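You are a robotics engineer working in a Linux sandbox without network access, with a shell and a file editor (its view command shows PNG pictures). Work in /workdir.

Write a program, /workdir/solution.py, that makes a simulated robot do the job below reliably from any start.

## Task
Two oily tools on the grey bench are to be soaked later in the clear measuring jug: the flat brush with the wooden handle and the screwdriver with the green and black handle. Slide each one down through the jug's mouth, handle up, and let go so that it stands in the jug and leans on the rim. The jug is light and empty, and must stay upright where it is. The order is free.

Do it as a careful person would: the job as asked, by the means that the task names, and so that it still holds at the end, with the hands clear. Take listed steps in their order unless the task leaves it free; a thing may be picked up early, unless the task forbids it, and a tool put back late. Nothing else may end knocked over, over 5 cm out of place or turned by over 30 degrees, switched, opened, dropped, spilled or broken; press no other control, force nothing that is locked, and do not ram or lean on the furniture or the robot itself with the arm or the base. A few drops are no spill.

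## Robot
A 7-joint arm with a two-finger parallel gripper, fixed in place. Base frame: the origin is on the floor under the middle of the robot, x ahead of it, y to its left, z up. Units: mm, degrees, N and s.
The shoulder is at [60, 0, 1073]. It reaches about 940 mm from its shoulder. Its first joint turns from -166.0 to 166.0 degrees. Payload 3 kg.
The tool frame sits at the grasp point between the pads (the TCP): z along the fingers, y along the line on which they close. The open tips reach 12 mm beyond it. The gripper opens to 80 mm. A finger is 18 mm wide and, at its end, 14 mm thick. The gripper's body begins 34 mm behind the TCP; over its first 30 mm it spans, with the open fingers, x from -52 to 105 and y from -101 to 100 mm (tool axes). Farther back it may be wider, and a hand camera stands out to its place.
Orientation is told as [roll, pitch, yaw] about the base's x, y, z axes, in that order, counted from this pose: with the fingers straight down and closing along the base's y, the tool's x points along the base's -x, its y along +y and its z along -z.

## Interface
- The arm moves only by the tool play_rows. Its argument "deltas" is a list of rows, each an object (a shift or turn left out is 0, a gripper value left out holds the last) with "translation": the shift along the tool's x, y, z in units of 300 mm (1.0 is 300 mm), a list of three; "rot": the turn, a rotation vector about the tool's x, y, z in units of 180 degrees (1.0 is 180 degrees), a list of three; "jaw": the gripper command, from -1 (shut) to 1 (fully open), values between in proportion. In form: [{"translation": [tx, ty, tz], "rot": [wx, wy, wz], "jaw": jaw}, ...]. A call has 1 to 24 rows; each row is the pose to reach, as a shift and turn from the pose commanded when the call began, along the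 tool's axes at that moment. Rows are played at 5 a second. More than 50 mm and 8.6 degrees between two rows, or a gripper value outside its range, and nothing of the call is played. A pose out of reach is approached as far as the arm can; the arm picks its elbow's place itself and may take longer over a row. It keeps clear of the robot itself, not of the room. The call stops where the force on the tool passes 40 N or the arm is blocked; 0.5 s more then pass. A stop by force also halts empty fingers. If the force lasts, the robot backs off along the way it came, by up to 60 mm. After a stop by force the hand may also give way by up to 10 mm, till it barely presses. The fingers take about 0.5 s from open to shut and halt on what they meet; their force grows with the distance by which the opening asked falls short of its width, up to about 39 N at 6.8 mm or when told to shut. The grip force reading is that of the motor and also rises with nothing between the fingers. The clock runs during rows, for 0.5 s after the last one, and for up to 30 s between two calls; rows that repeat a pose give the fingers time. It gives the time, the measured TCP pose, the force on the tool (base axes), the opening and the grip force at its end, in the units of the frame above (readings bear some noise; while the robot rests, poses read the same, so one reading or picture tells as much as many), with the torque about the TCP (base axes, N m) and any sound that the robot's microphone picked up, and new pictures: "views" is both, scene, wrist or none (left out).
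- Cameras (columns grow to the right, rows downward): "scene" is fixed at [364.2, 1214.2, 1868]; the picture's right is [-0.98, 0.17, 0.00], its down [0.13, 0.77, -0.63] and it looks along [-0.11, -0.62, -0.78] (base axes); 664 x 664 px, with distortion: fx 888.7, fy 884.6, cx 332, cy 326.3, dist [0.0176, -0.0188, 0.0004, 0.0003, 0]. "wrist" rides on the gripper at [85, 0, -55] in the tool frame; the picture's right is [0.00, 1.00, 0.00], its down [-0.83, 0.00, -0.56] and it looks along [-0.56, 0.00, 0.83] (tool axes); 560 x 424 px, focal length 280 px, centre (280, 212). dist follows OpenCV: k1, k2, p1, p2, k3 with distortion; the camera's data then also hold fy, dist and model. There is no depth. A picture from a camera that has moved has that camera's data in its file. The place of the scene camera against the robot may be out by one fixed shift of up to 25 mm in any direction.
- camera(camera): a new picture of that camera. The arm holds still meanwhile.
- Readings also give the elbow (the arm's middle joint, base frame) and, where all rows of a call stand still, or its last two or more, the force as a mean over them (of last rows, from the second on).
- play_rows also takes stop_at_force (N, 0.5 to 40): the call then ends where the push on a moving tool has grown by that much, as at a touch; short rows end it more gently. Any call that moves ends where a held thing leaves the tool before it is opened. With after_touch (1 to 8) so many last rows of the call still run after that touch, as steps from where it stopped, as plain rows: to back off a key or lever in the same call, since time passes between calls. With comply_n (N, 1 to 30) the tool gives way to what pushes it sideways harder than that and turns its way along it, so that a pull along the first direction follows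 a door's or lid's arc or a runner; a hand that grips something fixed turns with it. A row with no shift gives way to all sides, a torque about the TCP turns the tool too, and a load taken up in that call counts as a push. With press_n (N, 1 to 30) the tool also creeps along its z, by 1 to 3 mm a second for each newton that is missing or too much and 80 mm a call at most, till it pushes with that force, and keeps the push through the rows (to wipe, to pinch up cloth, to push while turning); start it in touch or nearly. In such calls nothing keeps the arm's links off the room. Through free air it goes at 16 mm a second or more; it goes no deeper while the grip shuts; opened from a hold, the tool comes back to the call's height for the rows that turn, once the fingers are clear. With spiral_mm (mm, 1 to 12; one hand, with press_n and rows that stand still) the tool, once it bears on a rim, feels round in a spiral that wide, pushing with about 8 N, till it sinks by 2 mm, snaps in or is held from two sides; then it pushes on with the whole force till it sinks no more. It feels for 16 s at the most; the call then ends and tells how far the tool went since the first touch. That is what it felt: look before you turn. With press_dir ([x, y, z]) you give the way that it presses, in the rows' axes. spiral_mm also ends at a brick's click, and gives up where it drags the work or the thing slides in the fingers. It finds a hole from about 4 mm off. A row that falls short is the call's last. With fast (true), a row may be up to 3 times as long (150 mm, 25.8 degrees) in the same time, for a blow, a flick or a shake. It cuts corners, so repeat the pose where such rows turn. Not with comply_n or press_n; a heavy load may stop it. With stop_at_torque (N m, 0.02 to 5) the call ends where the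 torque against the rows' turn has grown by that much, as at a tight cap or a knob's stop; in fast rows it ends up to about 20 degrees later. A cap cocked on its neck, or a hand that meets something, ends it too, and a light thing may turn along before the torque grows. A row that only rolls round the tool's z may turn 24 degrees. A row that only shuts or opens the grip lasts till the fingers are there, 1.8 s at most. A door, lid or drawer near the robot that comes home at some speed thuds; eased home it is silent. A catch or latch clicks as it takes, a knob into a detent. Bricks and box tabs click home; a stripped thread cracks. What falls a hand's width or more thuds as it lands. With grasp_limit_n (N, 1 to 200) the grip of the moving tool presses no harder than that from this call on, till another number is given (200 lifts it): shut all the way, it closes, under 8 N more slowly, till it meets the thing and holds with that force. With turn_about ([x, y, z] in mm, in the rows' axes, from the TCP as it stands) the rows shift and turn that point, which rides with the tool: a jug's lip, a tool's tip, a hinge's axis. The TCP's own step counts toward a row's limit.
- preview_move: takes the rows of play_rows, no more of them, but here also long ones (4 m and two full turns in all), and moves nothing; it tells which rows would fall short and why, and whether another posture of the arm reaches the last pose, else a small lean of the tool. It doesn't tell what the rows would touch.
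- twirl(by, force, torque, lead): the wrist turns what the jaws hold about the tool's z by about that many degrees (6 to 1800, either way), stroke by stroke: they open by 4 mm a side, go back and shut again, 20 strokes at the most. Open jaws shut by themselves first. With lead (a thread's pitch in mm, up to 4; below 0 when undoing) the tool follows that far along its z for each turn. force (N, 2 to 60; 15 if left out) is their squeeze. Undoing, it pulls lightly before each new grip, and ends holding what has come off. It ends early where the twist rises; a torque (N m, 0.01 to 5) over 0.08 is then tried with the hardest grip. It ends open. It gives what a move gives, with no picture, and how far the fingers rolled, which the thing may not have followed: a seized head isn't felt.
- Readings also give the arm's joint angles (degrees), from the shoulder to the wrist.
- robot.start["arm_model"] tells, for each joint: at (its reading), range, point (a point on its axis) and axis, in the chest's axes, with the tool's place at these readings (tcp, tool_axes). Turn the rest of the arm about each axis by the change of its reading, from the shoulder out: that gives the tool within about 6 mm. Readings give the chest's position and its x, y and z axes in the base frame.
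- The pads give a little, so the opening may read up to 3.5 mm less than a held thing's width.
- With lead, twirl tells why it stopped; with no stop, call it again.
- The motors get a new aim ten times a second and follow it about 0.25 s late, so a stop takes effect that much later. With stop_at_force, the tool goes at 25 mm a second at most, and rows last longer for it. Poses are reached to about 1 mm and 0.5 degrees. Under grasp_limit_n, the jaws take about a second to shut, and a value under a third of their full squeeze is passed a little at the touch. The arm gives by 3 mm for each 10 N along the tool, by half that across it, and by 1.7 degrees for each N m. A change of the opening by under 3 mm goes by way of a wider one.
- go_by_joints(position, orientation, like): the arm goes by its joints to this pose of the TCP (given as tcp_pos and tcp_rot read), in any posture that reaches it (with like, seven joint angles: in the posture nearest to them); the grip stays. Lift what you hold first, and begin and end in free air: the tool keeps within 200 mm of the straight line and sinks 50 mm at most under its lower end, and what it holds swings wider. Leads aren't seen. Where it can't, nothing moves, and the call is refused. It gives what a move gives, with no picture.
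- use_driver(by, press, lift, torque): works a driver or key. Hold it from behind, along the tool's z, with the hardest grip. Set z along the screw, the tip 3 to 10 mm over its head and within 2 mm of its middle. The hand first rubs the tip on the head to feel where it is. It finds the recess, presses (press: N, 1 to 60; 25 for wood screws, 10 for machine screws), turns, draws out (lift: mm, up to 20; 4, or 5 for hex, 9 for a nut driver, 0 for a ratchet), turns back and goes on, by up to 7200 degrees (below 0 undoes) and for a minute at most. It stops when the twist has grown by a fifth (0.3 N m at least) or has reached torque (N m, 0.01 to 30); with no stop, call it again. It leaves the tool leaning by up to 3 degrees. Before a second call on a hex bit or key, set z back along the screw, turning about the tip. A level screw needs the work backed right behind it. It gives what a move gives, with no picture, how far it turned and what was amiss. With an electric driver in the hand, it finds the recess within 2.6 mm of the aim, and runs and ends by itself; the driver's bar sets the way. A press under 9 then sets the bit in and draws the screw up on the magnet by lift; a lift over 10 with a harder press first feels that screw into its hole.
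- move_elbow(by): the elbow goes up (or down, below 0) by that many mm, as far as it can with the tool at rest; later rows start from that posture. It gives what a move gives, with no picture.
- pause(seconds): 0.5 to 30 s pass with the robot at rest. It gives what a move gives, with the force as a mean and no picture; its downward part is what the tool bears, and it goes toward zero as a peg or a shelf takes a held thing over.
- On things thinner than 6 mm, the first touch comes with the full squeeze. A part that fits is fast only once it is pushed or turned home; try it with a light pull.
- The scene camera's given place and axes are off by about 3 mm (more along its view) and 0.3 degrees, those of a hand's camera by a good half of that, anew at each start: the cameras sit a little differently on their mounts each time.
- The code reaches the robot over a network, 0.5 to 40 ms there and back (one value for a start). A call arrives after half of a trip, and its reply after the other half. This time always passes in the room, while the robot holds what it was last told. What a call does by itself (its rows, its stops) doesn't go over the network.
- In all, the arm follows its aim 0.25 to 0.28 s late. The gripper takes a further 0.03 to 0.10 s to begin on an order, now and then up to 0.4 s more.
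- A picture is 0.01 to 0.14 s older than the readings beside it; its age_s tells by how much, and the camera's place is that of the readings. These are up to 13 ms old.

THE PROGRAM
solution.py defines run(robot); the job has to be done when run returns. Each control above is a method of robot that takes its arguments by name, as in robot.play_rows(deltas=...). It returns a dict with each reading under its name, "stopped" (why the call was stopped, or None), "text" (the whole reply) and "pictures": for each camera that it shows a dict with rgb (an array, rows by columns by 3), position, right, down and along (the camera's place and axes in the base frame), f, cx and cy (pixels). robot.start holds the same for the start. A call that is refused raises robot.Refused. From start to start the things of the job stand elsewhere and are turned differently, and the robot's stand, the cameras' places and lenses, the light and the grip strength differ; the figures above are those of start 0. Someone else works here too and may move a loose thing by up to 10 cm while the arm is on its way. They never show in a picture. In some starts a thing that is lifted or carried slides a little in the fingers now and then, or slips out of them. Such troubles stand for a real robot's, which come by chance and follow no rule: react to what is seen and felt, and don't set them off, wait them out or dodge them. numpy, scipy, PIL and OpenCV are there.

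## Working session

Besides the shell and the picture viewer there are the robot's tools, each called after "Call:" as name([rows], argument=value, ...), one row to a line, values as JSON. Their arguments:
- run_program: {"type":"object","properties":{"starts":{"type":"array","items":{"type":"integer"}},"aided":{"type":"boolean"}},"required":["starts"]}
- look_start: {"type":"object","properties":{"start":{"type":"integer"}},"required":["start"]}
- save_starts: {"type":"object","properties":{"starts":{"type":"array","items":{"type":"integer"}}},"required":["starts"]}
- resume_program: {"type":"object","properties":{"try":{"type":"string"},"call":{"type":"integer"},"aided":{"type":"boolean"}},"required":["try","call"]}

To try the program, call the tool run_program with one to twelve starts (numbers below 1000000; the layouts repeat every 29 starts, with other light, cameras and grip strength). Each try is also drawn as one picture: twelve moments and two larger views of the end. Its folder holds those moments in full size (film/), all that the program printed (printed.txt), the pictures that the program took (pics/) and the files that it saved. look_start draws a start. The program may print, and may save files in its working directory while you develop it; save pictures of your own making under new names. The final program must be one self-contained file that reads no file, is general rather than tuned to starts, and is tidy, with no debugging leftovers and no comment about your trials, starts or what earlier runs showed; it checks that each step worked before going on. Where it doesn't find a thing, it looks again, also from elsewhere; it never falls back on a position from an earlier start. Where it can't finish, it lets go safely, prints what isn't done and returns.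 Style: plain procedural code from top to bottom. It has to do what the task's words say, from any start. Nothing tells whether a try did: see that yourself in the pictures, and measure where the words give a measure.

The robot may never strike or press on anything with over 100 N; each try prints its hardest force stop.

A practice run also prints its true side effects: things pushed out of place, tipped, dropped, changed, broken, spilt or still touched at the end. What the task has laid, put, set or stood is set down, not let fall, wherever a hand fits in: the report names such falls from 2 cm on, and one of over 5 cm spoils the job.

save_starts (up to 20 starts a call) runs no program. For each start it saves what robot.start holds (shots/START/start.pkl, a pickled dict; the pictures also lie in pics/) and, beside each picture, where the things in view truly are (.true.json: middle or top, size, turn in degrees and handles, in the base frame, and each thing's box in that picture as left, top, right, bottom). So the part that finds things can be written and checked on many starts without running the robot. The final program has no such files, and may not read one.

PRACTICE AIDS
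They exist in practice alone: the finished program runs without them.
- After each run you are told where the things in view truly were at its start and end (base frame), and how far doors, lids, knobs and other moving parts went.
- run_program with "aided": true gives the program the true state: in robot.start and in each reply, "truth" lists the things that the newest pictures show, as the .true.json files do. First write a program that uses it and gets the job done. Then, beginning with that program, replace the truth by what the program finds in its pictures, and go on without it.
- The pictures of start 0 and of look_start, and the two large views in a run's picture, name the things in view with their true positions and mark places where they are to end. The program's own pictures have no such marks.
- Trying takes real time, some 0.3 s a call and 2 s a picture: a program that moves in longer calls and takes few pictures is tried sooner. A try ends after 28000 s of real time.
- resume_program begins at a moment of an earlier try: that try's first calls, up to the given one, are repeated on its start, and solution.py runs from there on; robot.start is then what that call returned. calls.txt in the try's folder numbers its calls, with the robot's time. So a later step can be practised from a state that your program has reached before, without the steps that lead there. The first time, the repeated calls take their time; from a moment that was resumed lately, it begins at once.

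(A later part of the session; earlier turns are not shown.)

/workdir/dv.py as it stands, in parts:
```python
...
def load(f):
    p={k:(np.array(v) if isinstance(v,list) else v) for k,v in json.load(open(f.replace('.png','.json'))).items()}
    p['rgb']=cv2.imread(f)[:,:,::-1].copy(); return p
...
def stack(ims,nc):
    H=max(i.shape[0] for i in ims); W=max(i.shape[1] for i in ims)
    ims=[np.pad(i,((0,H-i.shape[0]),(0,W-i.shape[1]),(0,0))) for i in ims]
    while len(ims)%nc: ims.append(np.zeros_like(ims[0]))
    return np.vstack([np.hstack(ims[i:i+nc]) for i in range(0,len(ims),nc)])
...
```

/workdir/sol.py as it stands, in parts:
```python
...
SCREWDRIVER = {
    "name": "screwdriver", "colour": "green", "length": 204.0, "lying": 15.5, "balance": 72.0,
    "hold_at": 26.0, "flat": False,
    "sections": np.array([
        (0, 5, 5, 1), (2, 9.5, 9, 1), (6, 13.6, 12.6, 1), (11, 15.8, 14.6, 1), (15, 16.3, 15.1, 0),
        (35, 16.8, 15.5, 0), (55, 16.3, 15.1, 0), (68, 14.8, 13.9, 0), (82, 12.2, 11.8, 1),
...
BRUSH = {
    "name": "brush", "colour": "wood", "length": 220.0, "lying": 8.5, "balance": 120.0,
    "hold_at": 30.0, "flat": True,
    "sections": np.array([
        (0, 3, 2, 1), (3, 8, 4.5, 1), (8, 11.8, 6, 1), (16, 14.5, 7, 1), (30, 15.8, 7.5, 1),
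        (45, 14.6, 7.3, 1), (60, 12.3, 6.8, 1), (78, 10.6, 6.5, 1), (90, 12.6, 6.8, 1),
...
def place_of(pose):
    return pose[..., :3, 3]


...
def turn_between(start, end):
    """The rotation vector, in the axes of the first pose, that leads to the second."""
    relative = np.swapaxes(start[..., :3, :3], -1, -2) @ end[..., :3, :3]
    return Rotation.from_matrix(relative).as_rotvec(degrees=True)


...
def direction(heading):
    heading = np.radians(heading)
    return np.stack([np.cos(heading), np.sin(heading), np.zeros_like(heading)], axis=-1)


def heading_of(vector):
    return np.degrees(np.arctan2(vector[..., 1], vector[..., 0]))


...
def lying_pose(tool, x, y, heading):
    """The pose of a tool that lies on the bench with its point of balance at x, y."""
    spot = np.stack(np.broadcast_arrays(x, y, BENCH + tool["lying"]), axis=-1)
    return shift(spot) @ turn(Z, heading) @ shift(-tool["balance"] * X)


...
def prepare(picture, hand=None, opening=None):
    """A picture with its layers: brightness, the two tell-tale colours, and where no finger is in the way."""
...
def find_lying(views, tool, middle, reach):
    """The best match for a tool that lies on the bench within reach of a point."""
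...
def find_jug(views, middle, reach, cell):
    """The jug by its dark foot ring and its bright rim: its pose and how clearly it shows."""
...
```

Call:
run_program(starts=[9,21,18,3], aided=true)

```text
start 9: the program ran to its end; ended at 20 s after 26 calls; force stops 0; side effects: none; picture: runs/009_start9/film.png
truly, at the start (base frame, mm): chip brush middle [665.0, 493.0, 738.0], turned 12.0 degrees; measuring jug middle [326.0, 367.0, 802.0], turned 151.0 degrees; cross screwdriver middle [523.0, 34.0, 745.0], turned 88.0 degrees; light switch middle [528.0, -155.0, 782.0], turned to 60.0 degrees (shut 0.0, open 60.0)
truly, at the end (base frame, mm): chip brush middle [665.0, 493.0, 738.0], turned 12.0 degrees; measuring jug middle [326.0, 367.0, 802.0], turned 151.0 degrees; cross screwdriver middle [523.0, 34.0, 745.0], turned 88.0 degrees; milled heart middle [628.0, 344.0, 743.0], turned -86.0 degrees; milled heart middle [628.0, 278.0, 743.0], turned -93.0 degrees; parts tray middle [627.0, 280.0, 739.0], turned -89.0 degrees; aluminium blank middle [602.0, 82.0, 771.0], turned -90.0 degrees; aluminium blank middle [652.0, 82.0, 771.0], turned -90.0 degrees
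truly, parts that move: light switch turns from 0 (shut) to 60 (open) degrees: 60 at the start, 60 to 60 on the way, 60 at the end; main switch turns from 0 (shut) to 90 (open) degrees: 90 at the start, 90 to 90 on the way, 90 at the end; vice switch turns from 0 (shut) to 60 (open) degrees: 0 at the start, 0 to 0 on the way, 0 at the end; program switch turns from 0 (shut) to 60 (open) degrees: 0 at the start, 0 to 0 on the way, 0 at the end; table button slides from 0 (shut) to 4 (open) mm: -0 at the start, -0 to -0 on the way, -0 at the end; reset button slides from 0 (shut) to 4 (open) mm: -0 at the start, -0 to -0 on the way, -0 at the end
31.0], 'yaw': 88.0, 'tilt': 0, 'foot_top_z': [730.0, 761.0], 'handles': [[521.0, -23.0, 745.0]]}, {'name': 'milled heart', 'centre': [628.0, 344.0, 743.0], 'size': [52.0, 20.0, 68.0], 'yaw': -86.0, 'tilt': 92, 'foot_top_z': [732.0, 755.0]}, {'name': 'milled heart', 'centre': [628.0, 278.0, 743.0], 'size': [52.0, 20.0, 68.0], 'yaw': -93.0, 'tilt': 92, 'foot_top_z': [732.0, 755.0]}, {'name': 'parts tray', 'centre': [627.0, 280.0, 739.0], 'size': [200.0, 110.0, 18.0], 'yaw': -89.0, 'tilt': 0, 'foot_top_z': [730.0, 748.0]}, {'name': 'aluminium blank', 'centre': [602.0, 82.0, 771.0], 'size': [52.0, 20.0, 72.0], 'yaw': -90.0, 'tilt': 0, 'foot_top_z': [735.0, 807.0]}, {'name': 'aluminium blank', 'centre': [652.0, 82.0, 771.0], 'size': [52.0, 20.0, 72.0], 'yaw': -90.0, 'tilt': 0, 'foot_top_z': [735.0, 807.0]}], 'pictures': {}}
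{'stopped': None, 'text': 'would fall short: row 7, 8, 9, 10, 11, 12, 13, 14, 15, 16, 17 (row 7: the arm is stretched; short by 20.0 mm and 0.0 degrees; no clear posture reaches the last pose from here)', 'would fall short': 'row 7, 8, 9, 10, 11, 12, 13, 14, 15, 16, 17 (row 7: the arm is stretched; short by 20.0 mm and 0.0 degrees; no clear posture reaches the last pose from here)', 'truth': [{'name': 'chip brush', 'centre': [665.0, 493.0, 738.0], 'size': [220.0, 51.0, 17.0], 'yaw': 12.0, 'tilt': 0, 'foot_top_z': [730.0, 747.0], 'handles': [[602.0, 479.0, 738.0]]}, {'name': 'measuring jug', 'centre': [326.0, 367.0, 802.0], 'size': [173.0, 120.0, 145.0], 'yaw': 151.0, 'tilt': 0, 'foot_top_z': [730.0, 875.0], 'handles': [[256.0, 406.0, 810.0]]}, {'name': 'cross screwdriver', 'centre': [523.0, 34.0, 745.0], 'size': [204.0, 34.0, 31.0], 'yaw': 88.0, 'tilt': 0, 'foot_top_z': [730.0, 761.0], 'handles': [[521.0, -23.0, 745.0]]}, {'name': 'milled heart', 'centre': [628.0, 344.0, 743.0], 'size': [52.0, 20.0, 68.0], 'yaw': -86.0, 'tilt': 92, 'foot_top_z': [732.0, 755.0]}, {'name': 'milled heart', 'centre': [628.0, 278.0, 743.0], 'size': [52.0, 20.0, 68.0], 'yaw': -93.0, 'tilt': 92, 'foot_top_z': [732.0, 755.0]}, {'name': 'parts tray', 'centre': [627.0, 280.0, 739.0], 'size': [200.0, 110.0, 18.0], 'yaw': -89.0, 'tilt': 0, 'foot_top_z': [730.0, 748.0]}, {'name': 'aluminium blank', 'centre': [602.0, 82.0, 771.0], 'size': [52.0, 20.0, 72.0], 'yaw': -90.0, 'tilt': 0, 'foot_top_z': [735.0, 807.0]}, {'name': 'aluminium blank', 'centre': [652.0, 82.0, 771.0], 'size': [52.0, 20.0, 72.0], 'yaw': -90.0, 'tilt': 0, 'foot_top_z': [735.0, 807.0]}], 'pictures': {}}

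start 21: the program ran to its end; ended at 23 s after 26 calls; force stops 0; side effects: none; picture: runs/009_start21/film.png
truly, at the start (base frame, mm): chip brush middle [350.0, 268.0, 738.0], turned -53.0 degrees; measuring jug middle [667.0, -38.0, 802.0], turned -165.0 degrees; cross screwdriver middle [892.0, 108.0, 745.0], turned -173.0 degrees
truly, at the end (base frame, mm): chip brush middle [350.0, 268.0, 738.0], turned -53.0 degrees; measuring jug middle [667.0, -38.0, 802.0], turned -165.0 degrees; cross screwdriver middle [892.0, 108.0, 745.0], turned -173.0 degrees; milled heart middle [656.0, 223.0, 743.0], turned 4.0 degrees; milled heart middle [722.0, 223.0, 743.0], turned -3.0 degrees; parts tray middle [720.0, 222.0, 739.0], turned 1.0 degrees
truly, parts that move: light switch turns from 0 (shut) to 60 (open) degrees: 60 at the start, 60 to 60 on the way, 60 at the end; main switch turns from 0 (shut) to 90 (open) degrees: 90 at the start, 90 to 90 on the way, 90 at the end
.  84.   2.] [-0.  0.  0. -1.  0.  0.  0.] [40.] [1.2 2.7 0.9] None
{'stopped': None, 'text': 'every row is in reach', 'every row is in reach': '', 'truth': [{'name': 'chip brush', 'centre': [350.0, 268.0, 738.0], 'size': [220.0, 51.0, 17.0], 'yaw': -53.0, 'tilt': 0, 'foot_top_z': [730.0, 747.0], 'handles': [[311.0, 319.0, 738.0]]}, {'name': 'measuring jug', 'centre': [667.0, -38.0, 802.0], 'size': [173.0, 120.0, 145.0], 'yaw': -165.0, 'tilt': 0, 'foot_top_z': [730.0, 875.0], 'handles': [[589.0, -59.0, 810.0]]}, {'name': 'cross screwdriver', 'centre': [892.0, 108.0, 745.0], 'size': [204.0, 34.0, 31.0], 'yaw': -173.0, 'tilt': 0, 'foot_top_z': [730.0, 761.0], 'handles': [[948.0, 115.0, 745.0]]}, {'name': 'milled heart', 'centre': [656.0, 223.0, 743.0], 'size':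 [52.0, 20.0, 68.0], 'yaw': 4.0, 'tilt': 92, 'foot_top_z': [732.0, 755.0]}, {'name': 'milled heart', 'centre': [722.0, 223.0, 743.0], 'size': [52.0, 20.0, 68.0], 'yaw': -3.0, 'tilt': 92, 'foot_top_z': [732.0, 755.0]}, {'name': 'parts tray', 'centre': [720.0, 222.0, 739.0], 'size': [200.0, 110.0, 18.0], 'yaw': 1.0, 'tilt': 0, 'foot_top_z': [730.0, 748.0]}], 'pictures': {}}
{'stopped': None, 'text': 'would fall short: row 11, 12, 13, 14, 15, 16, 17 (row 11: the arm is stretched; short by 25.0 mm and 0.0 degrees; no clear posture reaches the last pose from here)', 'would fall short': 'row 11, 12, 13, 14, 15, 16, 17 (row 11: the arm is stretched; short by 25.0 mm and 0.0 degrees; no clear posture reaches the last pose from here)', 'truth': [{'name': 'chip brush', 'centre': [350.0, 268.0, 738.0], 'size': [220.0, 51.0, 17.0], 'yaw': -53.0, 'tilt': 0, 'foot_top_z': [730.0, 747.0], 'handles': [[311.0, 319.0, 738.0]]}, {'name': 'measuring jug', 'centre': [667.0, -38.0, 802.0], 'size': [173.0, 120.0, 145.0], 'yaw': -165.0, 'tilt': 0, 'foot_top_z': [730.0, 875.0], 'handles': [[589.0, -59.0, 810.0]]}, {'name': 'cross screwdriver', 'centre': [892.0, 108.0, 745.0], 'size': [204.0, 34.0, 31.0], 'yaw': -173.0, 'tilt': 0, 'foot_top_z': [730.0, 761.0], 'handles': [[948.0, 115.0, 745.0]]}, {'name': 'milled heart', 'centre': [656.0, 223.0, 743.0], 'size': [52.0, 20.0, 68.0], 'yaw': 4.0, 'tilt': 92, 'foot_top_z': [732.0, 755.0]}, {'name': 'milled heart', 'centre': [722.0, 223.0, 743.0], 'size': [52.0, 20.0, 68.0], 'yaw': -3.0, 'tilt': 92, 'foot_top_z': [732.0, 755.0]}, {'name': 'parts tray', 'centre': [720.0, 222.0, 739.0], 'size': [200.0, 110.0, 18.0], 'yaw': 1.0, 'tilt': 0, 'foot_top_z': [730.0, 748.0]}], 'pictures': {}}

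start 18: the program ran to its end; ended at 20 s after 26 calls; force stops 0; side effects: none; picture: runs/009_start18/film.png
truly, at the start (base frame, mm): chip brush middle [781.0, 267.0, 738.0], turned 174.0 degrees; measuring jug middle [692.0, 43.0, 802.0], turned 123.0 degrees; cross screwdriver middle [590.0, -11.0, 745.0], turned -45.0 degrees
truly, at the end (base frame, mm): chip brush middle [781.0, 267.0, 738.0], turned 174.0 degrees; measuring jug middle [692.0, 43.0, 802.0], turned 123.0 degrees; cross screwdriver middle [590.0, -11.0, 745.0], turned -45.0 degrees
.  -26.   36. -122.] [ 4.  0. -4. -0.  1. -0. -0.] [ 0.2  0.7 -0.2] None
slide 10.8 [  19.   -3.   -4.  131.  -29.   38. -114.] [-0. -0.  0.  1. -1.  0.  1.] [43.] [-3.7 -0.  -0.6] None
slide 12.0 [  16.  -13.   -7.  142.  -30.   35. -118.] [-4.  1.  4. -1.  2. -1. -2.] [32.] [ 5.2 -0.2 -0.2] None
slide 13.2 [  10.   -5.   -7.  135.  -26.   32. -127.] [-0. -0. -0. -0. -0.  0. -0.] [34.] [ 0.3 -1.6  1.7] None
look 0.0 270.0 63.0 47 [ 725.  267. 1045.]
go 15.7 [  23.   21.   -0.  101.  -15.   36. -146.] [-2.  0.  2. -0. -1.  0.  0.] [ 0.6 -1.4  0.3] None
slide 17.7 [  26.   16.    2.  108.  -20.   36. -138.] [-0.  0.  0. -0. -0.  0.  0.] [66.] [ 0.8  0.6 -0.2] None
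slide 18.9 [  22.    7.    1.  121.  -18.   31. -143.] [-0. -0.  0.  0.  0. -0. -0.] [53.] [-0.9  0.1  1.7] None
slide 20.2 [  18.   15.    0.  110.  -14.   32. -152.] [-0. -0.  1.  0.  0.  0. -0.] [56.] [-1.8 -0.1  1. ] None
{'stopped': None, 'text': 'every row is in reach', 'every row is in reach': '', 'truth': [{'name': 'chip brush', 'centre': [781.0, 267.0, 738.0], 'size': [220.0, 51.0, 17.0], 'yaw': 174.0, 'tilt': 0, 'foot_top_z': [730.0, 747.0], 'handles': [[845.0, 260.0, 738.0]]}, {'name': 'measuring jug', 'centre': [692.0, 43.0, 802.0], 'size': [173.0, 120.0, 145.0], 'yaw': 123.0, 'tilt': 0, 'foot_top_z': [730.0, 875.0], 'handles': [[648.0, 110.0, 810.0]]}, {'name': 'cross screwdriver', 'centre': [590.0, -11.0, 745.0], 'size': [204.0, 34.0, 31.0], 'yaw': -45.0, 'tilt': 0, 'foot_top_z': [730.0, 761.0], 'handles': [[550.0, 29.0, 745.0]]}], 'pictures': {}}
{'stopped': None, 'text': 'would fall short: row 7, 8, 9, 10, 11, 12, 13, 14, 15, 16, 17 (row 7: the arm is stretched; short by 11.0 mm and 0.0 degrees; no clear posture reaches the last pose from here)', 'would fall short': 'row 7, 8, 9, 10, 11, 12, 13, 14, 15, 16, 17 (row 7: the arm is stretched; short by 11.0 mm and 0.0 degrees; no clear posture reaches the last pose from here)', 'truth': [{'name': 'chip brush', 'centre': [781.0, 267.0, 738.0], 'size': [220.0, 51.0, 17.0], 'yaw': 174.0, 'tilt': 0, 'foot_top_z': [730.0, 747.0], 'handles': [[845.0, 260.0, 738.0]]}, {'name': 'measuring jug', 'centre': [692.0, 43.0, 802.0], 'size': [173.0, 120.0, 145.0], 'yaw': 123.0, 'tilt': 0, 'foot_top_z': [730.0, 875.0], 'handles': [[648.0, 110.0, 810.0]]}, {'name': 'cross screwdriver', 'centre': [590.0, -11.0, 745.0], 'size': [204.0, 34.0, 31.0], 'yaw': -45.0, 'tilt': 0, 'foot_top_z': [730.0, 761.0], 'handles': [[550.0, 29.0,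 745.0]]}], 'pictures': {}}

start 3: the program ran to its end; ended at 21 s after 26 calls; force stops 0; side effects: none; picture: runs/009_start3/film.png
truly, at the start (base frame, mm): chip brush middle [928.0, 140.0, 738.0], turned 91.0 degrees; measuring jug middle [550.0, -21.0, 802.0], turned -82.0 degrees; cross screwdriver middle [380.0, -166.0, 745.0], turned 176.0 degrees
truly, at the end (base frame, mm): chip brush middle [928.0, 140.0, 738.0], turned 91.0 degrees; measuring jug middle [550.0, -21.0, 802.0], turned -82.0 degrees; cross screwdriver middle [380.0, -166.0, 745.0], turned 176.0 degrees; milled heart middle [732.0, -97.0, 743.0], turned -131.0 degrees; milled heart middle [685.0, -143.0, 743.0], turned -138.0 degrees; parts tray middle [686.0, -141.0, 739.0], turned -134.0 degrees
truly, parts that move: light switch turns from 0 (shut) to 60 (open) degrees: 60 at the start, 60 to 60 on the way, 60 at the end; main switch turns from 0 (shut) to 90 (open) degrees: 90 at the start, 90 to 90 on the way, 90 at the end; vice switch turns from 0 (shut) to 60 (open) degrees: 0 at the start, 0 to 0 on the way, 0 at the end; program switch turns from 0 (shut) to 60 (open) degrees: 0 at the start, 0 to 0 on the way, 0 at the end
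one
{'stopped': None, 'text': 'every row is in reach', 'every row is in reach': '', 'truth': [{'name': 'chip brush', 'centre': [928.0, 140.0, 738.0], 'size': [220.0, 51.0, 17.0], 'yaw': 91.0, 'tilt': 0, 'foot_top_z': [730.0, 747.0], 'handles': [[929.0, 76.0, 738.0]]}, {'name': 'measuring jug', 'centre': [550.0, -21.0, 802.0], 'size': [173.0, 120.0, 145.0], 'yaw': -82.0, 'tilt': 0, 'foot_top_z': [730.0, 875.0], 'handles': [[561.0, -101.0, 810.0]]}, {'name': 'cross screwdriver', 'centre': [380.0, -166.0, 745.0], 'size': [204.0, 34.0, 31.0], 'yaw': 176.0, 'tilt': 0, 'foot_top_z': [730.0, 761.0], 'handles': [[436.0, -171.0, 745.0]]}, {'name': 'milled heart', 'centre': [732.0, -97.0, 743.0], 'size': [52.0, 20.0, 68.0], 'yaw': -131.0, 'tilt': 92, 'foot_top_z': [732.0, 755.0]}, {'name': 'milled heart', 'centre': [685.0, -143.0, 743.0], 'size': [52.0, 20.0, 68.0], 'yaw': -138.0, 'tilt': 92, 'foot_top_z': [732.0, 755.0]}, {'name': 'parts tray', 'centre': [686.0, -141.0, 739.0], 'size': [200.0, 110.0, 18.0], 'yaw': -134.0, 'tilt': 0, 'foot_top_z': [730.0, 748.0]}], 'pictures': {}}
{'stopped': None, 'text': 'would fall short: row 3, 4, 5, 6, 7, 8, 9, 10, 11, 12, 13, 14, 15, 16, 17 (row 3: the arm is stretched; short by 7.0 mm and 0.0 degrees; no clear posture reaches the last pose from here)', 'would fall short': 'row 3, 4, 5, 6, 7, 8, 9, 10, 11, 12, 13, 14, 15, 16, 17 (row 3: the arm is stretched; short by 7.0 mm and 0.0 degrees; no clear posture reaches the last pose from here)', 'truth': [{'name': 'chip brush', 'centre': [928.0, 140.0, 738.0], 'size': [220.0, 51.0, 17.0], 'yaw': 91.0, 'tilt': 0, 'foot_top_z': [730.0, 747.0], 'handles': [[929.0, 76.0, 738.0]]}, {'name': 'measuring jug', 'centre': [550.0, -21.0, 802.0], 'size': [173.0, 120.0, 145.0], 'yaw': -82.0, 'tilt': 0, 'foot_top_z':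 [730.0, 875.0], 'handles': [[561.0, -101.0, 810.0]]}, {'name': 'cross screwdriver', 'centre': [380.0, -166.0, 745.0], 'size': [204.0, 34.0, 31.0], 'yaw': 176.0, 'tilt': 0, 'foot_top_z': [730.0, 761.0], 'handles': [[436.0, -171.0, 745.0]]}, {'name': 'milled heart', 'centre': [732.0, -97.0, 743.0], 'size': [52.0, 20.0, 68.0], 'yaw': -131.0, 'tilt': 92, 'foot_top_z': [732.0, 755.0]}, {'name': 'milled heart', 'centre': [685.0, -143.0, 743.0], 'size': [52.0, 20.0, 68.0], 'yaw': -138.0, 'tilt': 92, 'foot_top_z': [732.0, 755.0]}, {'name': 'parts tray', 'centre': [686.0, -141.0, 739.0], 'size': [200.0, 110.0, 18.0], 'yaw': -134.0, 'tilt': 0, 'foot_top_z': [730.0, 748.0]}], 'pictures': {}}
```

```bash
cd /workdir; cat > t_wrist.py <<'E'
import sys,pickle,json,time,glob
from sol import *
from dv import stack
def truth_pose(t,tool):
    c=np.array(t['centre'])+direction(t['yaw'])*(tool['balance']-tool['length']/2); return lying_pose(tool,c[0],c[1],t['yaw'])
ims=[]
for f in sorted(glob.glob('runs/009*/log.pkl')):
    log=pickle.load(open(f,'rb')); T=log['truth']; out=[]
    for tool,n in ((SCREWDRIVER,'cross screwdriver'),(BRUSH,'chip brush')):
        vs=[prepare(*v[:3]) for v in log[n]]; t0=time.time()
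        p,m=find_lying(vs,tool,T[n]['centre'],200); tp=truth_pose(T[n],tool)
        out.append('none' if p is None else '%.2f %s %4.1f t%.1f'%(m,(np.linalg.inv(tp)@p)[:2,3].round(1),turn_between(tp,p)[2],time.time()-t0))
        ims.append(vs[0]['rgb'][:,:,::-1]*(0.6+0.4*vs[0]['open'][...,None]))
    j=T['measuring jug']; c=np.array(j['centre'])-direction(j['yaw'])*14.5
    vs=[prepare(*v[:3]) for v in log['measuring jug']]; ims.append(vs[0]['rgb'][:,:,::-1])
    print(f,*out)
    for vv in [vs]+[[v] for v in vs]+[[prepare(*v[:3]) for v in log[n]] for n in ('cross screwdriver','chip brush')]:
        t1=time.time();p,m=find_jug(vv,c,300,1.0)
        print('    jug %.2f'%m,(place_of(p)-c)[:2].round(1),round((heading_of(p[:3,0])-j['yaw']+180)%360-180),'t %.1f'%(time.time()-t1),end='')
    print()
cv2.imwrite('v/a.png',stack([i.astype(np.uint8) for i in ims],3))
E
python3 t_wrist.py
```

```text
runs/009_start18/log.pkl 0.73 [-3.5  0.2] -0.3 t0.2 0.93 [-2.1  0.5] -0.4 t0.4
    jug 0.33 [-1.  0.] 2 t 1.0    jug 0.34 [0. 0.] -3 t 0.7    jug 0.37 [-1.  1.] 7 t 0.7    jug 0.30 [-1.  0.] 7 t 0.8    jug 0.43 [-1.  0.] 2 t 0.8    jug 0.32 [0. 0.] -3 t 0.9    jug 0.27 [-1. -1.] -3 t 1.0
runs/009_start21/log.pkl 0.74 [-1.4  1.1] -0.8 t0.2 0.96 [-2.6  0.9]  0.4 t0.4
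    jug 0.25 [1. 1.] 5 t 0.9    jug 0.26 [1. 1.] -70 t 0.7    jug 0.20 [1. 1.] 5 t 0.7    jug 0.26 [1. 1.] -95 t 0.7    jug 0.31 [1. 1.] 5 t 0.7    jug 0.13 [ 2. -1.] -65 t 1.0    jug 0.06 [-247.  151.] 175 t 1.0
runs/009_start3/log.pkl 0.77 [-0.8 -0. ] -0.7 t0.2 0.95 [-4.3 -2.9]  0.2 t0.4
    jug 0.37 [2. 3.] 2 t 1.0    jug 0.52 [1. 3.] 2 t 0.7    jug 0.46 [1. 4.] 2 t 0.8    jug 0.41 [2. 2.] 2 t 0.8    jug 0.42 [2. 3.] -3 t 0.8    jug 0.14 [0. 3.] -3 t 1.0    jug 0.08 [226. 162.] -178 t 1.0
runs/009_start9/log.pkl 0.76 [-3.3 -0.4] -0.4 t0.2 0.96 [-4.1 -1.2]  0.1 t0.4
    jug 0.42 [2. 1.] -1 t 0.9    jug 0.43 [2. 1.] -1 t 0.7    jug 0.46 [2. 0.] 4 t 0.7    jug 0.44 [2. 1.] -1 t 0.7    jug 0.49 [2. 1.] -6 t 0.7    jug 0.06 [  23. -259.] 164 t 1.0    jug 0.13 [287. -24.] -11 t 1.0
```

View /workdir/v/a.png

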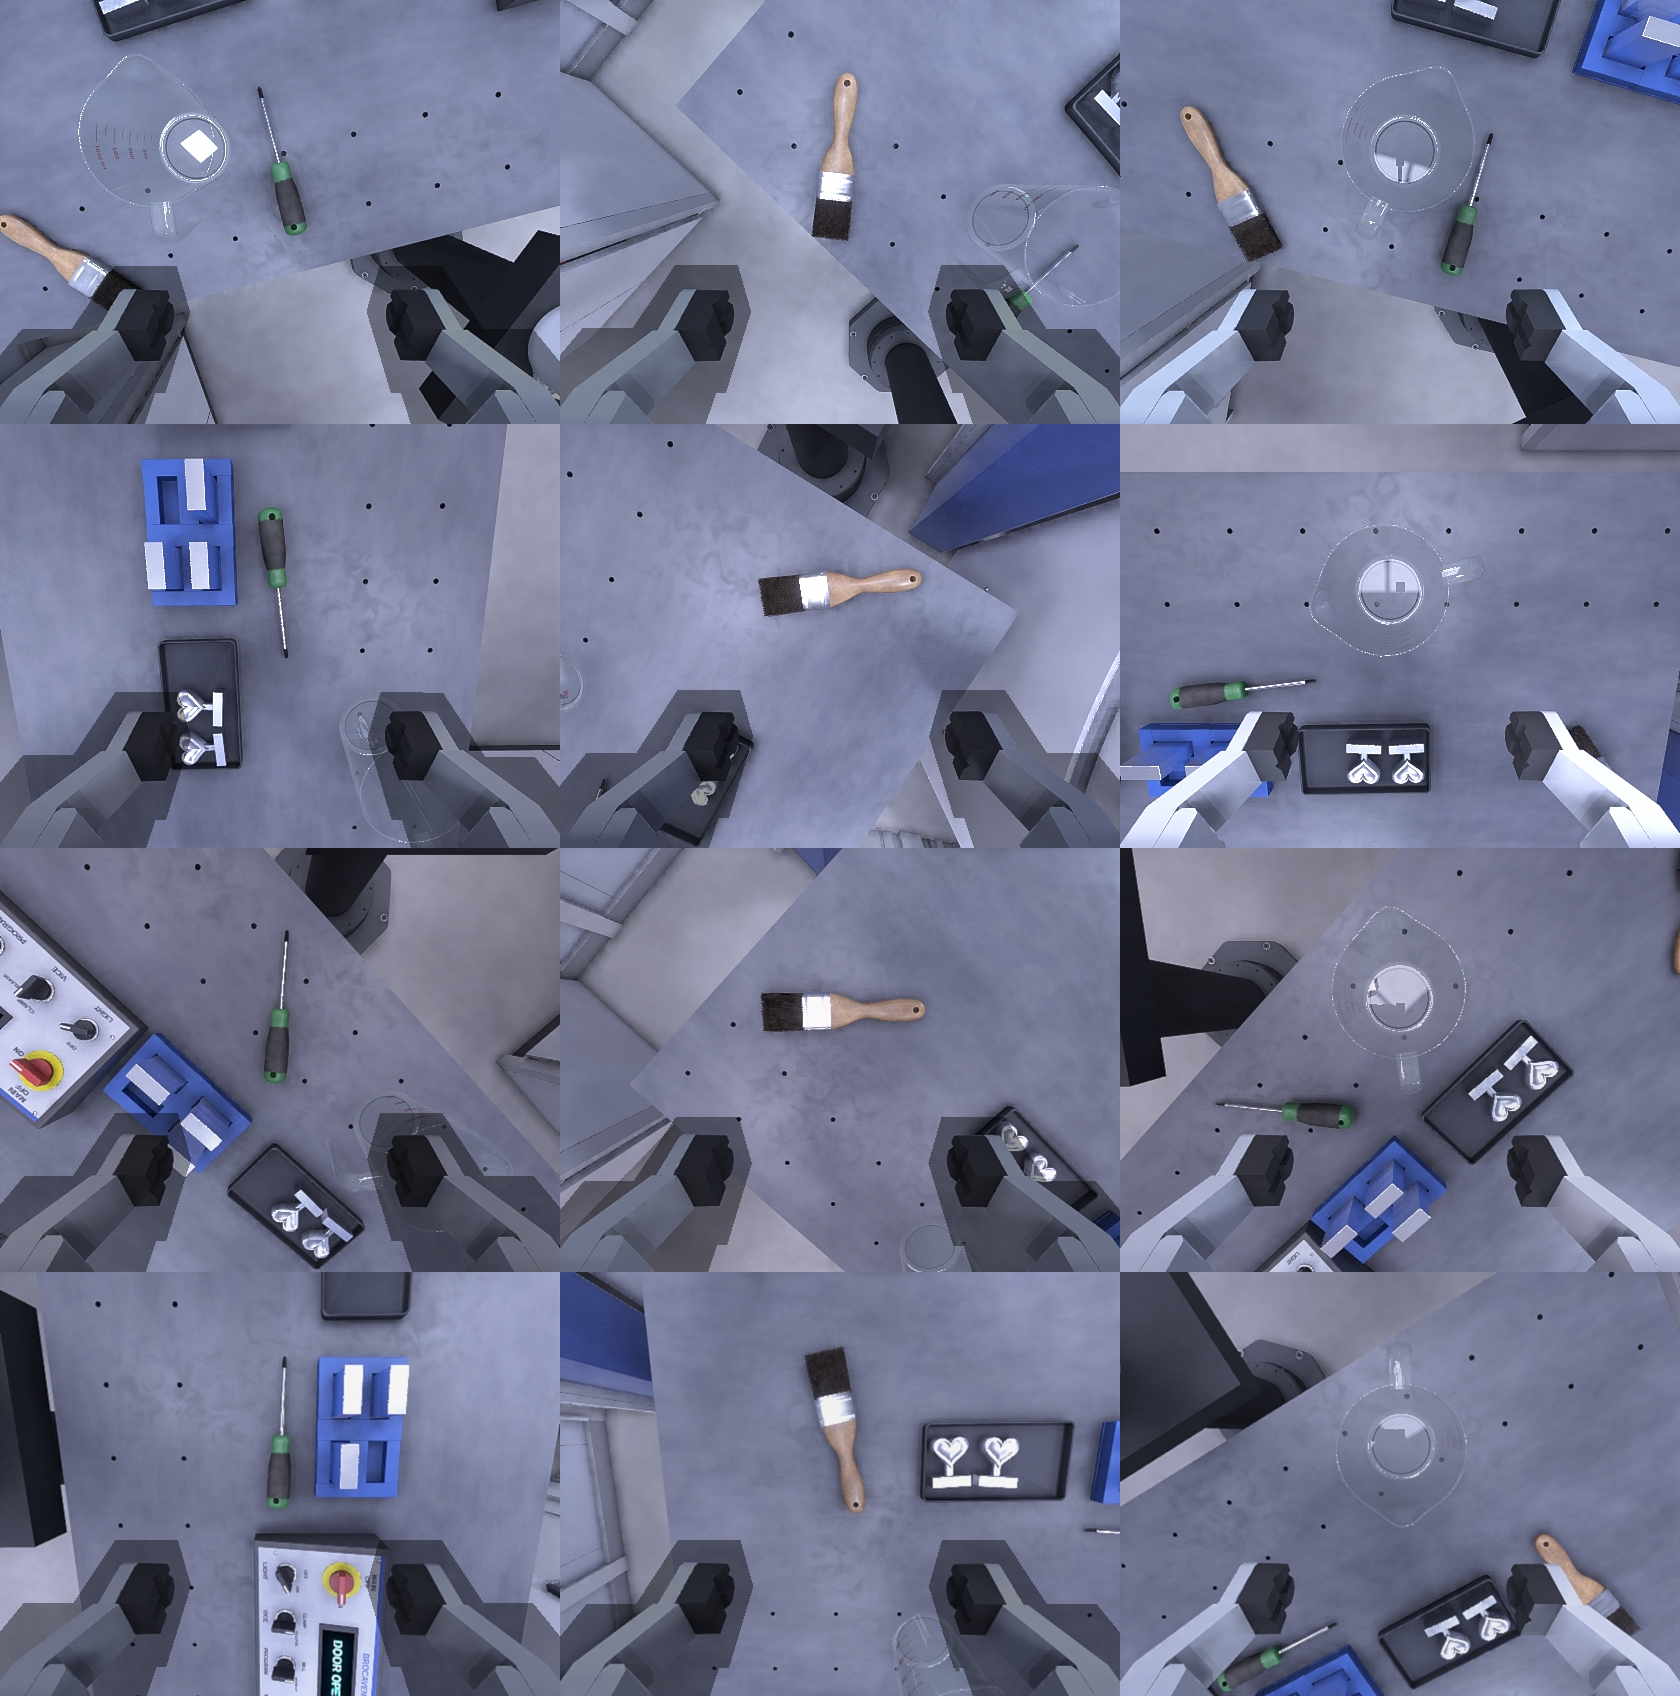

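```bash
cd /workdir && ls && cat build.sh && cat src/00_head.py src/10_geom.py src/20_arm.py
```

```text
build.sh
c1.py
c2.py
dv.py
exp1.py
exp2.py
lib0.py
m1.py
mont.py
o1.txt
o2.txt
pics
runs
shots
sol.py
solution.py
src
start0
summ.py
t_scene.py
t_wrist.py
tile.py
v
#!/bin/bash
cd /workdir; cat src/*.py > sol.py
"""Stand the screwdriver and the brush in the measuring jug, handle up.

Lengths are in mm, angles in degrees, poses are 4 x 4 matrices in the base frame.
A tool's own frame starts at the end of its handle, with x towards its tip and y along its width.
"""
import itertools

import cv2
import numpy as np
from scipy.optimize import minimize
from scipy.spatial import cKDTree
from scipy.spatial.transform import Rotation

X, Y, Z = np.eye(3)
FINGERS_DOWN = np.diag([-1.0, 1.0, -1.0, 1.0])
BENCH = 730.0

# The jug, from its axis and the bench. Its handle points along its heading, its spout the other way.
JUG_HEIGHT, JUG_FLOOR = 145.0, 4.0
RIM_RADIUS, SPOUT_RADIUS, FOOT_RING_RADIUS = 59.3, 71.5, 41.0
INSIDE_AT_FLOOR, INSIDE_AT_RIM = 46.0, 57.0

# Sections of a tool: distance from the handle's end, half width, half thickness, and whether the
# stretch that begins there has the tool's tell-tale colour.
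SCREWDRIVER = {
    "name": "screwdriver", "colour": "green", "length": 204.0, "lying": 15.5, "balance": 72.0,
    "hold_at": 26.0, "flat": False,
    "sections": np.array([
        (0, 5, 5, 1), (2, 9.5, 9, 1), (6, 13.6, 12.6, 1), (11, 15.8, 14.6, 1), (15, 16.3, 15.1, 0),
        (35, 16.8, 15.5, 0), (55, 16.3, 15.1, 0), (68, 14.8, 13.9, 0), (82, 12.2, 11.8, 1),
        (98, 12.6, 12.3, 1), (103, 11.4, 11.2, 1), (105.5, 7, 7, 0), (106, 3, 3, 0), (204, 3, 3, 0)]),
}
BRUSH = {
    "name": "brush", "colour": "wood", "length": 220.0, "lying": 8.5, "balance": 120.0,
    "hold_at": 30.0, "flat": True,
    "sections": np.array([
        (0, 3, 2, 1), (3, 8, 4.5, 1), (8, 11.8, 6, 1), (16, 14.5, 7, 1), (30, 15.8, 7.5, 1),
        (45, 14.6, 7.3, 1), (60, 12.3, 6.8, 1), (78, 10.6, 6.5, 1), (90, 12.6, 6.8, 1),
        (100, 17, 7, 1), (112, 21.5, 7.5, 1), (129, 24.5, 7.5, 0), (167, 25.5, 8.5, 0),
        (220, 25.5, 7, 0)]),
}


class Trouble(Exception):
    """A step did not work out."""


# ---------------------------------------------------------------- geometry

def shift(offset):
    offset = np.asarray(offset, float)
    pose = np.tile(np.eye(4), offset.shape[:-1] + (1, 1))
    pose[..., :3, 3] = offset
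    return pose


def turn(axis, angle):
    vector = np.asarray(axis, float) * np.asarray(angle, float)[..., None]
    pose = np.tile(np.eye(4), vector.shape[:-1] + (1, 1))
    pose[..., :3, :3] = Rotation.from_rotvec(vector, degrees=True).as_matrix()
    return pose


def place_of(pose):
    return pose[..., :3, 3]


def moved(pose, points):
    return np.asarray(points, float) @ np.swapaxes(pose[..., :3, :3], -1, -2) + pose[..., None, :3, 3]


def turn_between(start, end):
    """The rotation vector, in the axes of the first pose, that leads to the second."""
    relative = np.swapaxes(start[..., :3, :3], -1, -2) @ end[..., :3, :3]
    return Rotation.from_matrix(relative).as_rotvec(degrees=True)


def between(start, end, share):
    return shift(share * (place_of(end) - place_of(start))) @ start @ turn(turn_between(start, end), share)


def direction(heading):
    heading = np.radians(heading)
    return np.stack([np.cos(heading), np.sin(heading), np.zeros_like(heading)], axis=-1)


def heading_of(vector):
    return np.degrees(np.arctan2(vector[..., 1], vector[..., 0]))


def length_of(vector):
    return np.linalg.norm(vector, axis=-1)


def combinations(*values):
    return np.array(list(itertools.product(*values)), float).T


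def box_points(x, y, z, spacing=11.0):
    """Points on the surface of a box."""
    ticks = [np.linspace(low, high, int(np.ceil((high - low) / spacing)) + 1) for low, high in (x, y, z)]
    points = combinations(*ticks).T
    return points[((points == points.min(0)) | (points == points.max(0))).any(1)]


def finger_boxes(opening):
    half = opening / 2
    boxes = [((-9, 9), (half, half + 14), (-10, 12)), ((-11, 11), (half + 4, half + 26), (-36, -14))]
    return boxes + [(x, (-y[1], -y[0]), z) for x, y, z in boxes]


def finger_points(opening):
    return np.vstack([box_points(*box, spacing=8) for box in finger_boxes(opening)])


def palm_points():
    """The gripper's body, what is mounted on it, and the last link, in the tool frame."""
    ring = direction(np.arange(0, 360, 20.0))
    return np.vstack([
        box_points((-24, 24), (-101, 101), (-60, -35), 13), box_points((-31, 31), (-104, 104), (-105, -62), 22),
        box_points((-52, -30), (-18, 18), (-86, -48)),
        moved(shift([96, 0, -70]) @ turn(Y, -34), box_points((-14, 14), (-15, 15), (-13, 13))),
        moved(shift([25, 0, -98]) @ turn(Y, -22), box_points((0, 66), (-6, 6), (-5, 5))),
        moved(turn(Z, -135), box_points((40, 88), (-28, 28), (-155, -108), 20)),
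        *[ring * 48 - Z * back for back in (110, 140, 170, 200, 230)]])


def section_rings(sections, count=12):
    around = direction(np.arange(count) * 360.0 / count)
    rounded = np.sign(around) * np.abs(around) ** 0.85
    return np.stack([np.repeat(sections[:, :1], count, 1), sections[:, 1:2] * rounded[:, 0],
                     sections[:, 2:3] * rounded[:, 1]], axis=-1)


def section_at(tool, along):
    sections = tool["sections"]
    return np.stack([np.interp(along, sections[:, 0], sections[:, k]) for k in range(3)], axis=-1)


def tool_points(tool, spacing=10.0):
    along = np.linspace(0, tool["length"], int(tool["length"] / spacing) + 1)
    return section_rings(section_at(tool, along), 8).reshape(-1, 3)


def lying_pose(tool, x, y, heading):
    """The pose of a tool that lies on the bench with its point of balance at x, y."""
    spot = np.stack(np.broadcast_arrays(x, y, BENCH + tool["lying"]), axis=-1)
    return shift(spot) @ turn(Z, heading) @ shift(-tool["balance"] * X)


def balance_point(tool, pose):
    return moved(pose, [tool["balance"] * X])[..., 0, :]


def tip_of(tool, pose):
    return moved(pose, [tool["length"] * X])[..., 0, :]


PALM = palm_points()


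# ---------------------------------------------------------------- the arm's model

def read_arm(start):
    model, chest = start["arm_model"], np.array(start["chest position"])
    axes = np.array(model["axis"]) / length_of(np.array(model["axis"]))[:, None]
    tool = shift(chest + model["tcp"])
    tool[:3, :3] = Rotation.from_matrix(np.array(model["tool_axes"]).T).as_matrix()
    low, high = np.array(model["range"]).T
    return {"at": np.array(model["at"]), "low": low, "high": high, "points": chest + model["point"],
            "axes": axes, "cross": np.array([np.cross(np.eye(3), axis) for axis in axes]), "tool": tool}


def forward(arm, joints):
    """The TCP's poses and the joints' points and axes for rows of joint angles."""
    angles = np.radians(np.atleast_2d(joints) - arm["at"])[..., None, None]
    turns = np.eye(3) + np.sin(angles) * arm["cross"] + (1 - np.cos(angles)) * (arm["cross"] @ arm["cross"])
    rotation, offset = np.tile(np.eye(3), (len(angles), 1, 1)), np.zeros((len(angles), 3))
    points, axes = [], []
    for j in range(7):
        points.append(rotation @ arm["points"][j] + offset)
        axes.append(rotation @ arm["axes"][j])
        rotation = rotation @ turns[:, j]
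        offset = points[j] - rotation @ arm["points"][j]
    pose = shift(offset)
    pose[:, :3, :3] = rotation
    return pose @ arm["tool"], np.stack(points, 1), np.stack(axes, 1)


def inverse(arm, goals, joints, steps=12, relax=0):
    """Joint angles for the goals, from the given ones on, and which goals they reach.

    In the first `relax` steps the posture also seeks an upright elbow and the joints' mid ranges.
    """
    joints = np.array(np.broadcast_to(joints, (len(goals), 7)), float)
    middle, half = (arm["high"] + arm["low"]) / 2, (arm["high"] - arm["low"]) / 2
    for step in range(steps + 1):
        poses, points, axes = forward(arm, joints)
        twist = np.radians(poses[:, :3, :3] @ turn_between(poses, goals)[..., None])[..., 0]
        error = np.hstack([(place_of(goals) - place_of(poses)) / 300, twist])
        if step == steps:
            return joints, length_of(error) < 0.004
        columns = np.concatenate([np.cross(axes, place_of(poses)[:, None] - points) / 300, axes], axis=2)
        jacobian = np.swapaxes(columns, 1, 2)
        wish = np.zeros_like(joints)
        if step < relax:
            wish = -0.5 * ((joints - middle) / half) ** 7
            wish[:, 2] -= 0.002 * joints[:, 2]
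        damping = (0.0005 + 0.05 * length_of(error) ** 2)[:, None, None] * np.eye(6)
        rest = error[..., None] - jacobian @ wish[..., None]
        change = np.degrees((columns @ np.linalg.solve(jacobian @ columns + damping, rest))[..., 0] + wish)
        change /= np.maximum(1, np.abs(change).max(1) / 30)[:, None]
        joints = np.clip(joints + change, arm["low"] + 1, arm["high"] - 1)


def ease_of(arm, joints):
    """Degrees to spare before a joint's limit, a stretched arm or a drooping elbow."""
    joints = np.atleast_2d(joints)
    spare = np.minimum(joints - arm["low"], arm["high"] - joints).min(1)
    _, points, _ = forward(arm, joints)
    reach = points[:, 5] - points[:, 0]
    sideways = np.cross(Z, reach) / length_of(np.cross(Z, reach))[:, None]
    elbow = points[:, 3] - points[:, 0]
    upwards = np.cross(reach / length_of(reach)[:, None], sideways)
    swivel = np.degrees(np.arctan2(np.abs((elbow * sideways).sum(1)), (elbow * upwards).sum(1)))
    return np.minimum.reduce([spare, 1.5 * (joints[:, 3] - 28), 75 - swivel])


def postures_for(arm, goals):
    """An elbow-up posture for each goal and its ease, which is -1 where there is none."""
    wrist = place_of(goals) - 200 * goals[:, :3, 2] - arm["points"][0]
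    joints = np.tile([0.0, 25, 0, 100, 0, 55, 0], (len(goals), 1))
    joints[:, 0] = heading_of(wrist)
    apart = np.swapaxes(forward(arm, joints)[0][:, :3, :3], 1, 2) @ goals[:, :3, :3]
    roll = np.degrees(np.arctan2(apart[:, 1, 0] - apart[:, 0, 1], apart[:, 0, 0] + apart[:, 1, 1]))
    middle = (arm["low"][6] + arm["high"][6]) / 2
    joints[:, 6] = np.clip((roll - middle + 180) % 360 - 180 + middle, arm["low"][6] + 9, arm["high"][6] - 9)
    joints, reached = inverse(arm, goals, joints, steps=26, relax=18)
    return joints, np.where(reached, ease_of(arm, joints), -1)


def follow(arm, joints, starts, ends, parts=3):
    """The postures after straight moves, and the least ease on the way."""
    ease = np.full(len(ends), np.inf)
    for part in range(1, parts + 1):
        joints, reached = inverse(arm, between(starts, ends, part / parts), joints, steps=6)
        ease = np.minimum(ease, np.where(reached, ease_of(arm, joints), -1))
    return joints, ease
```

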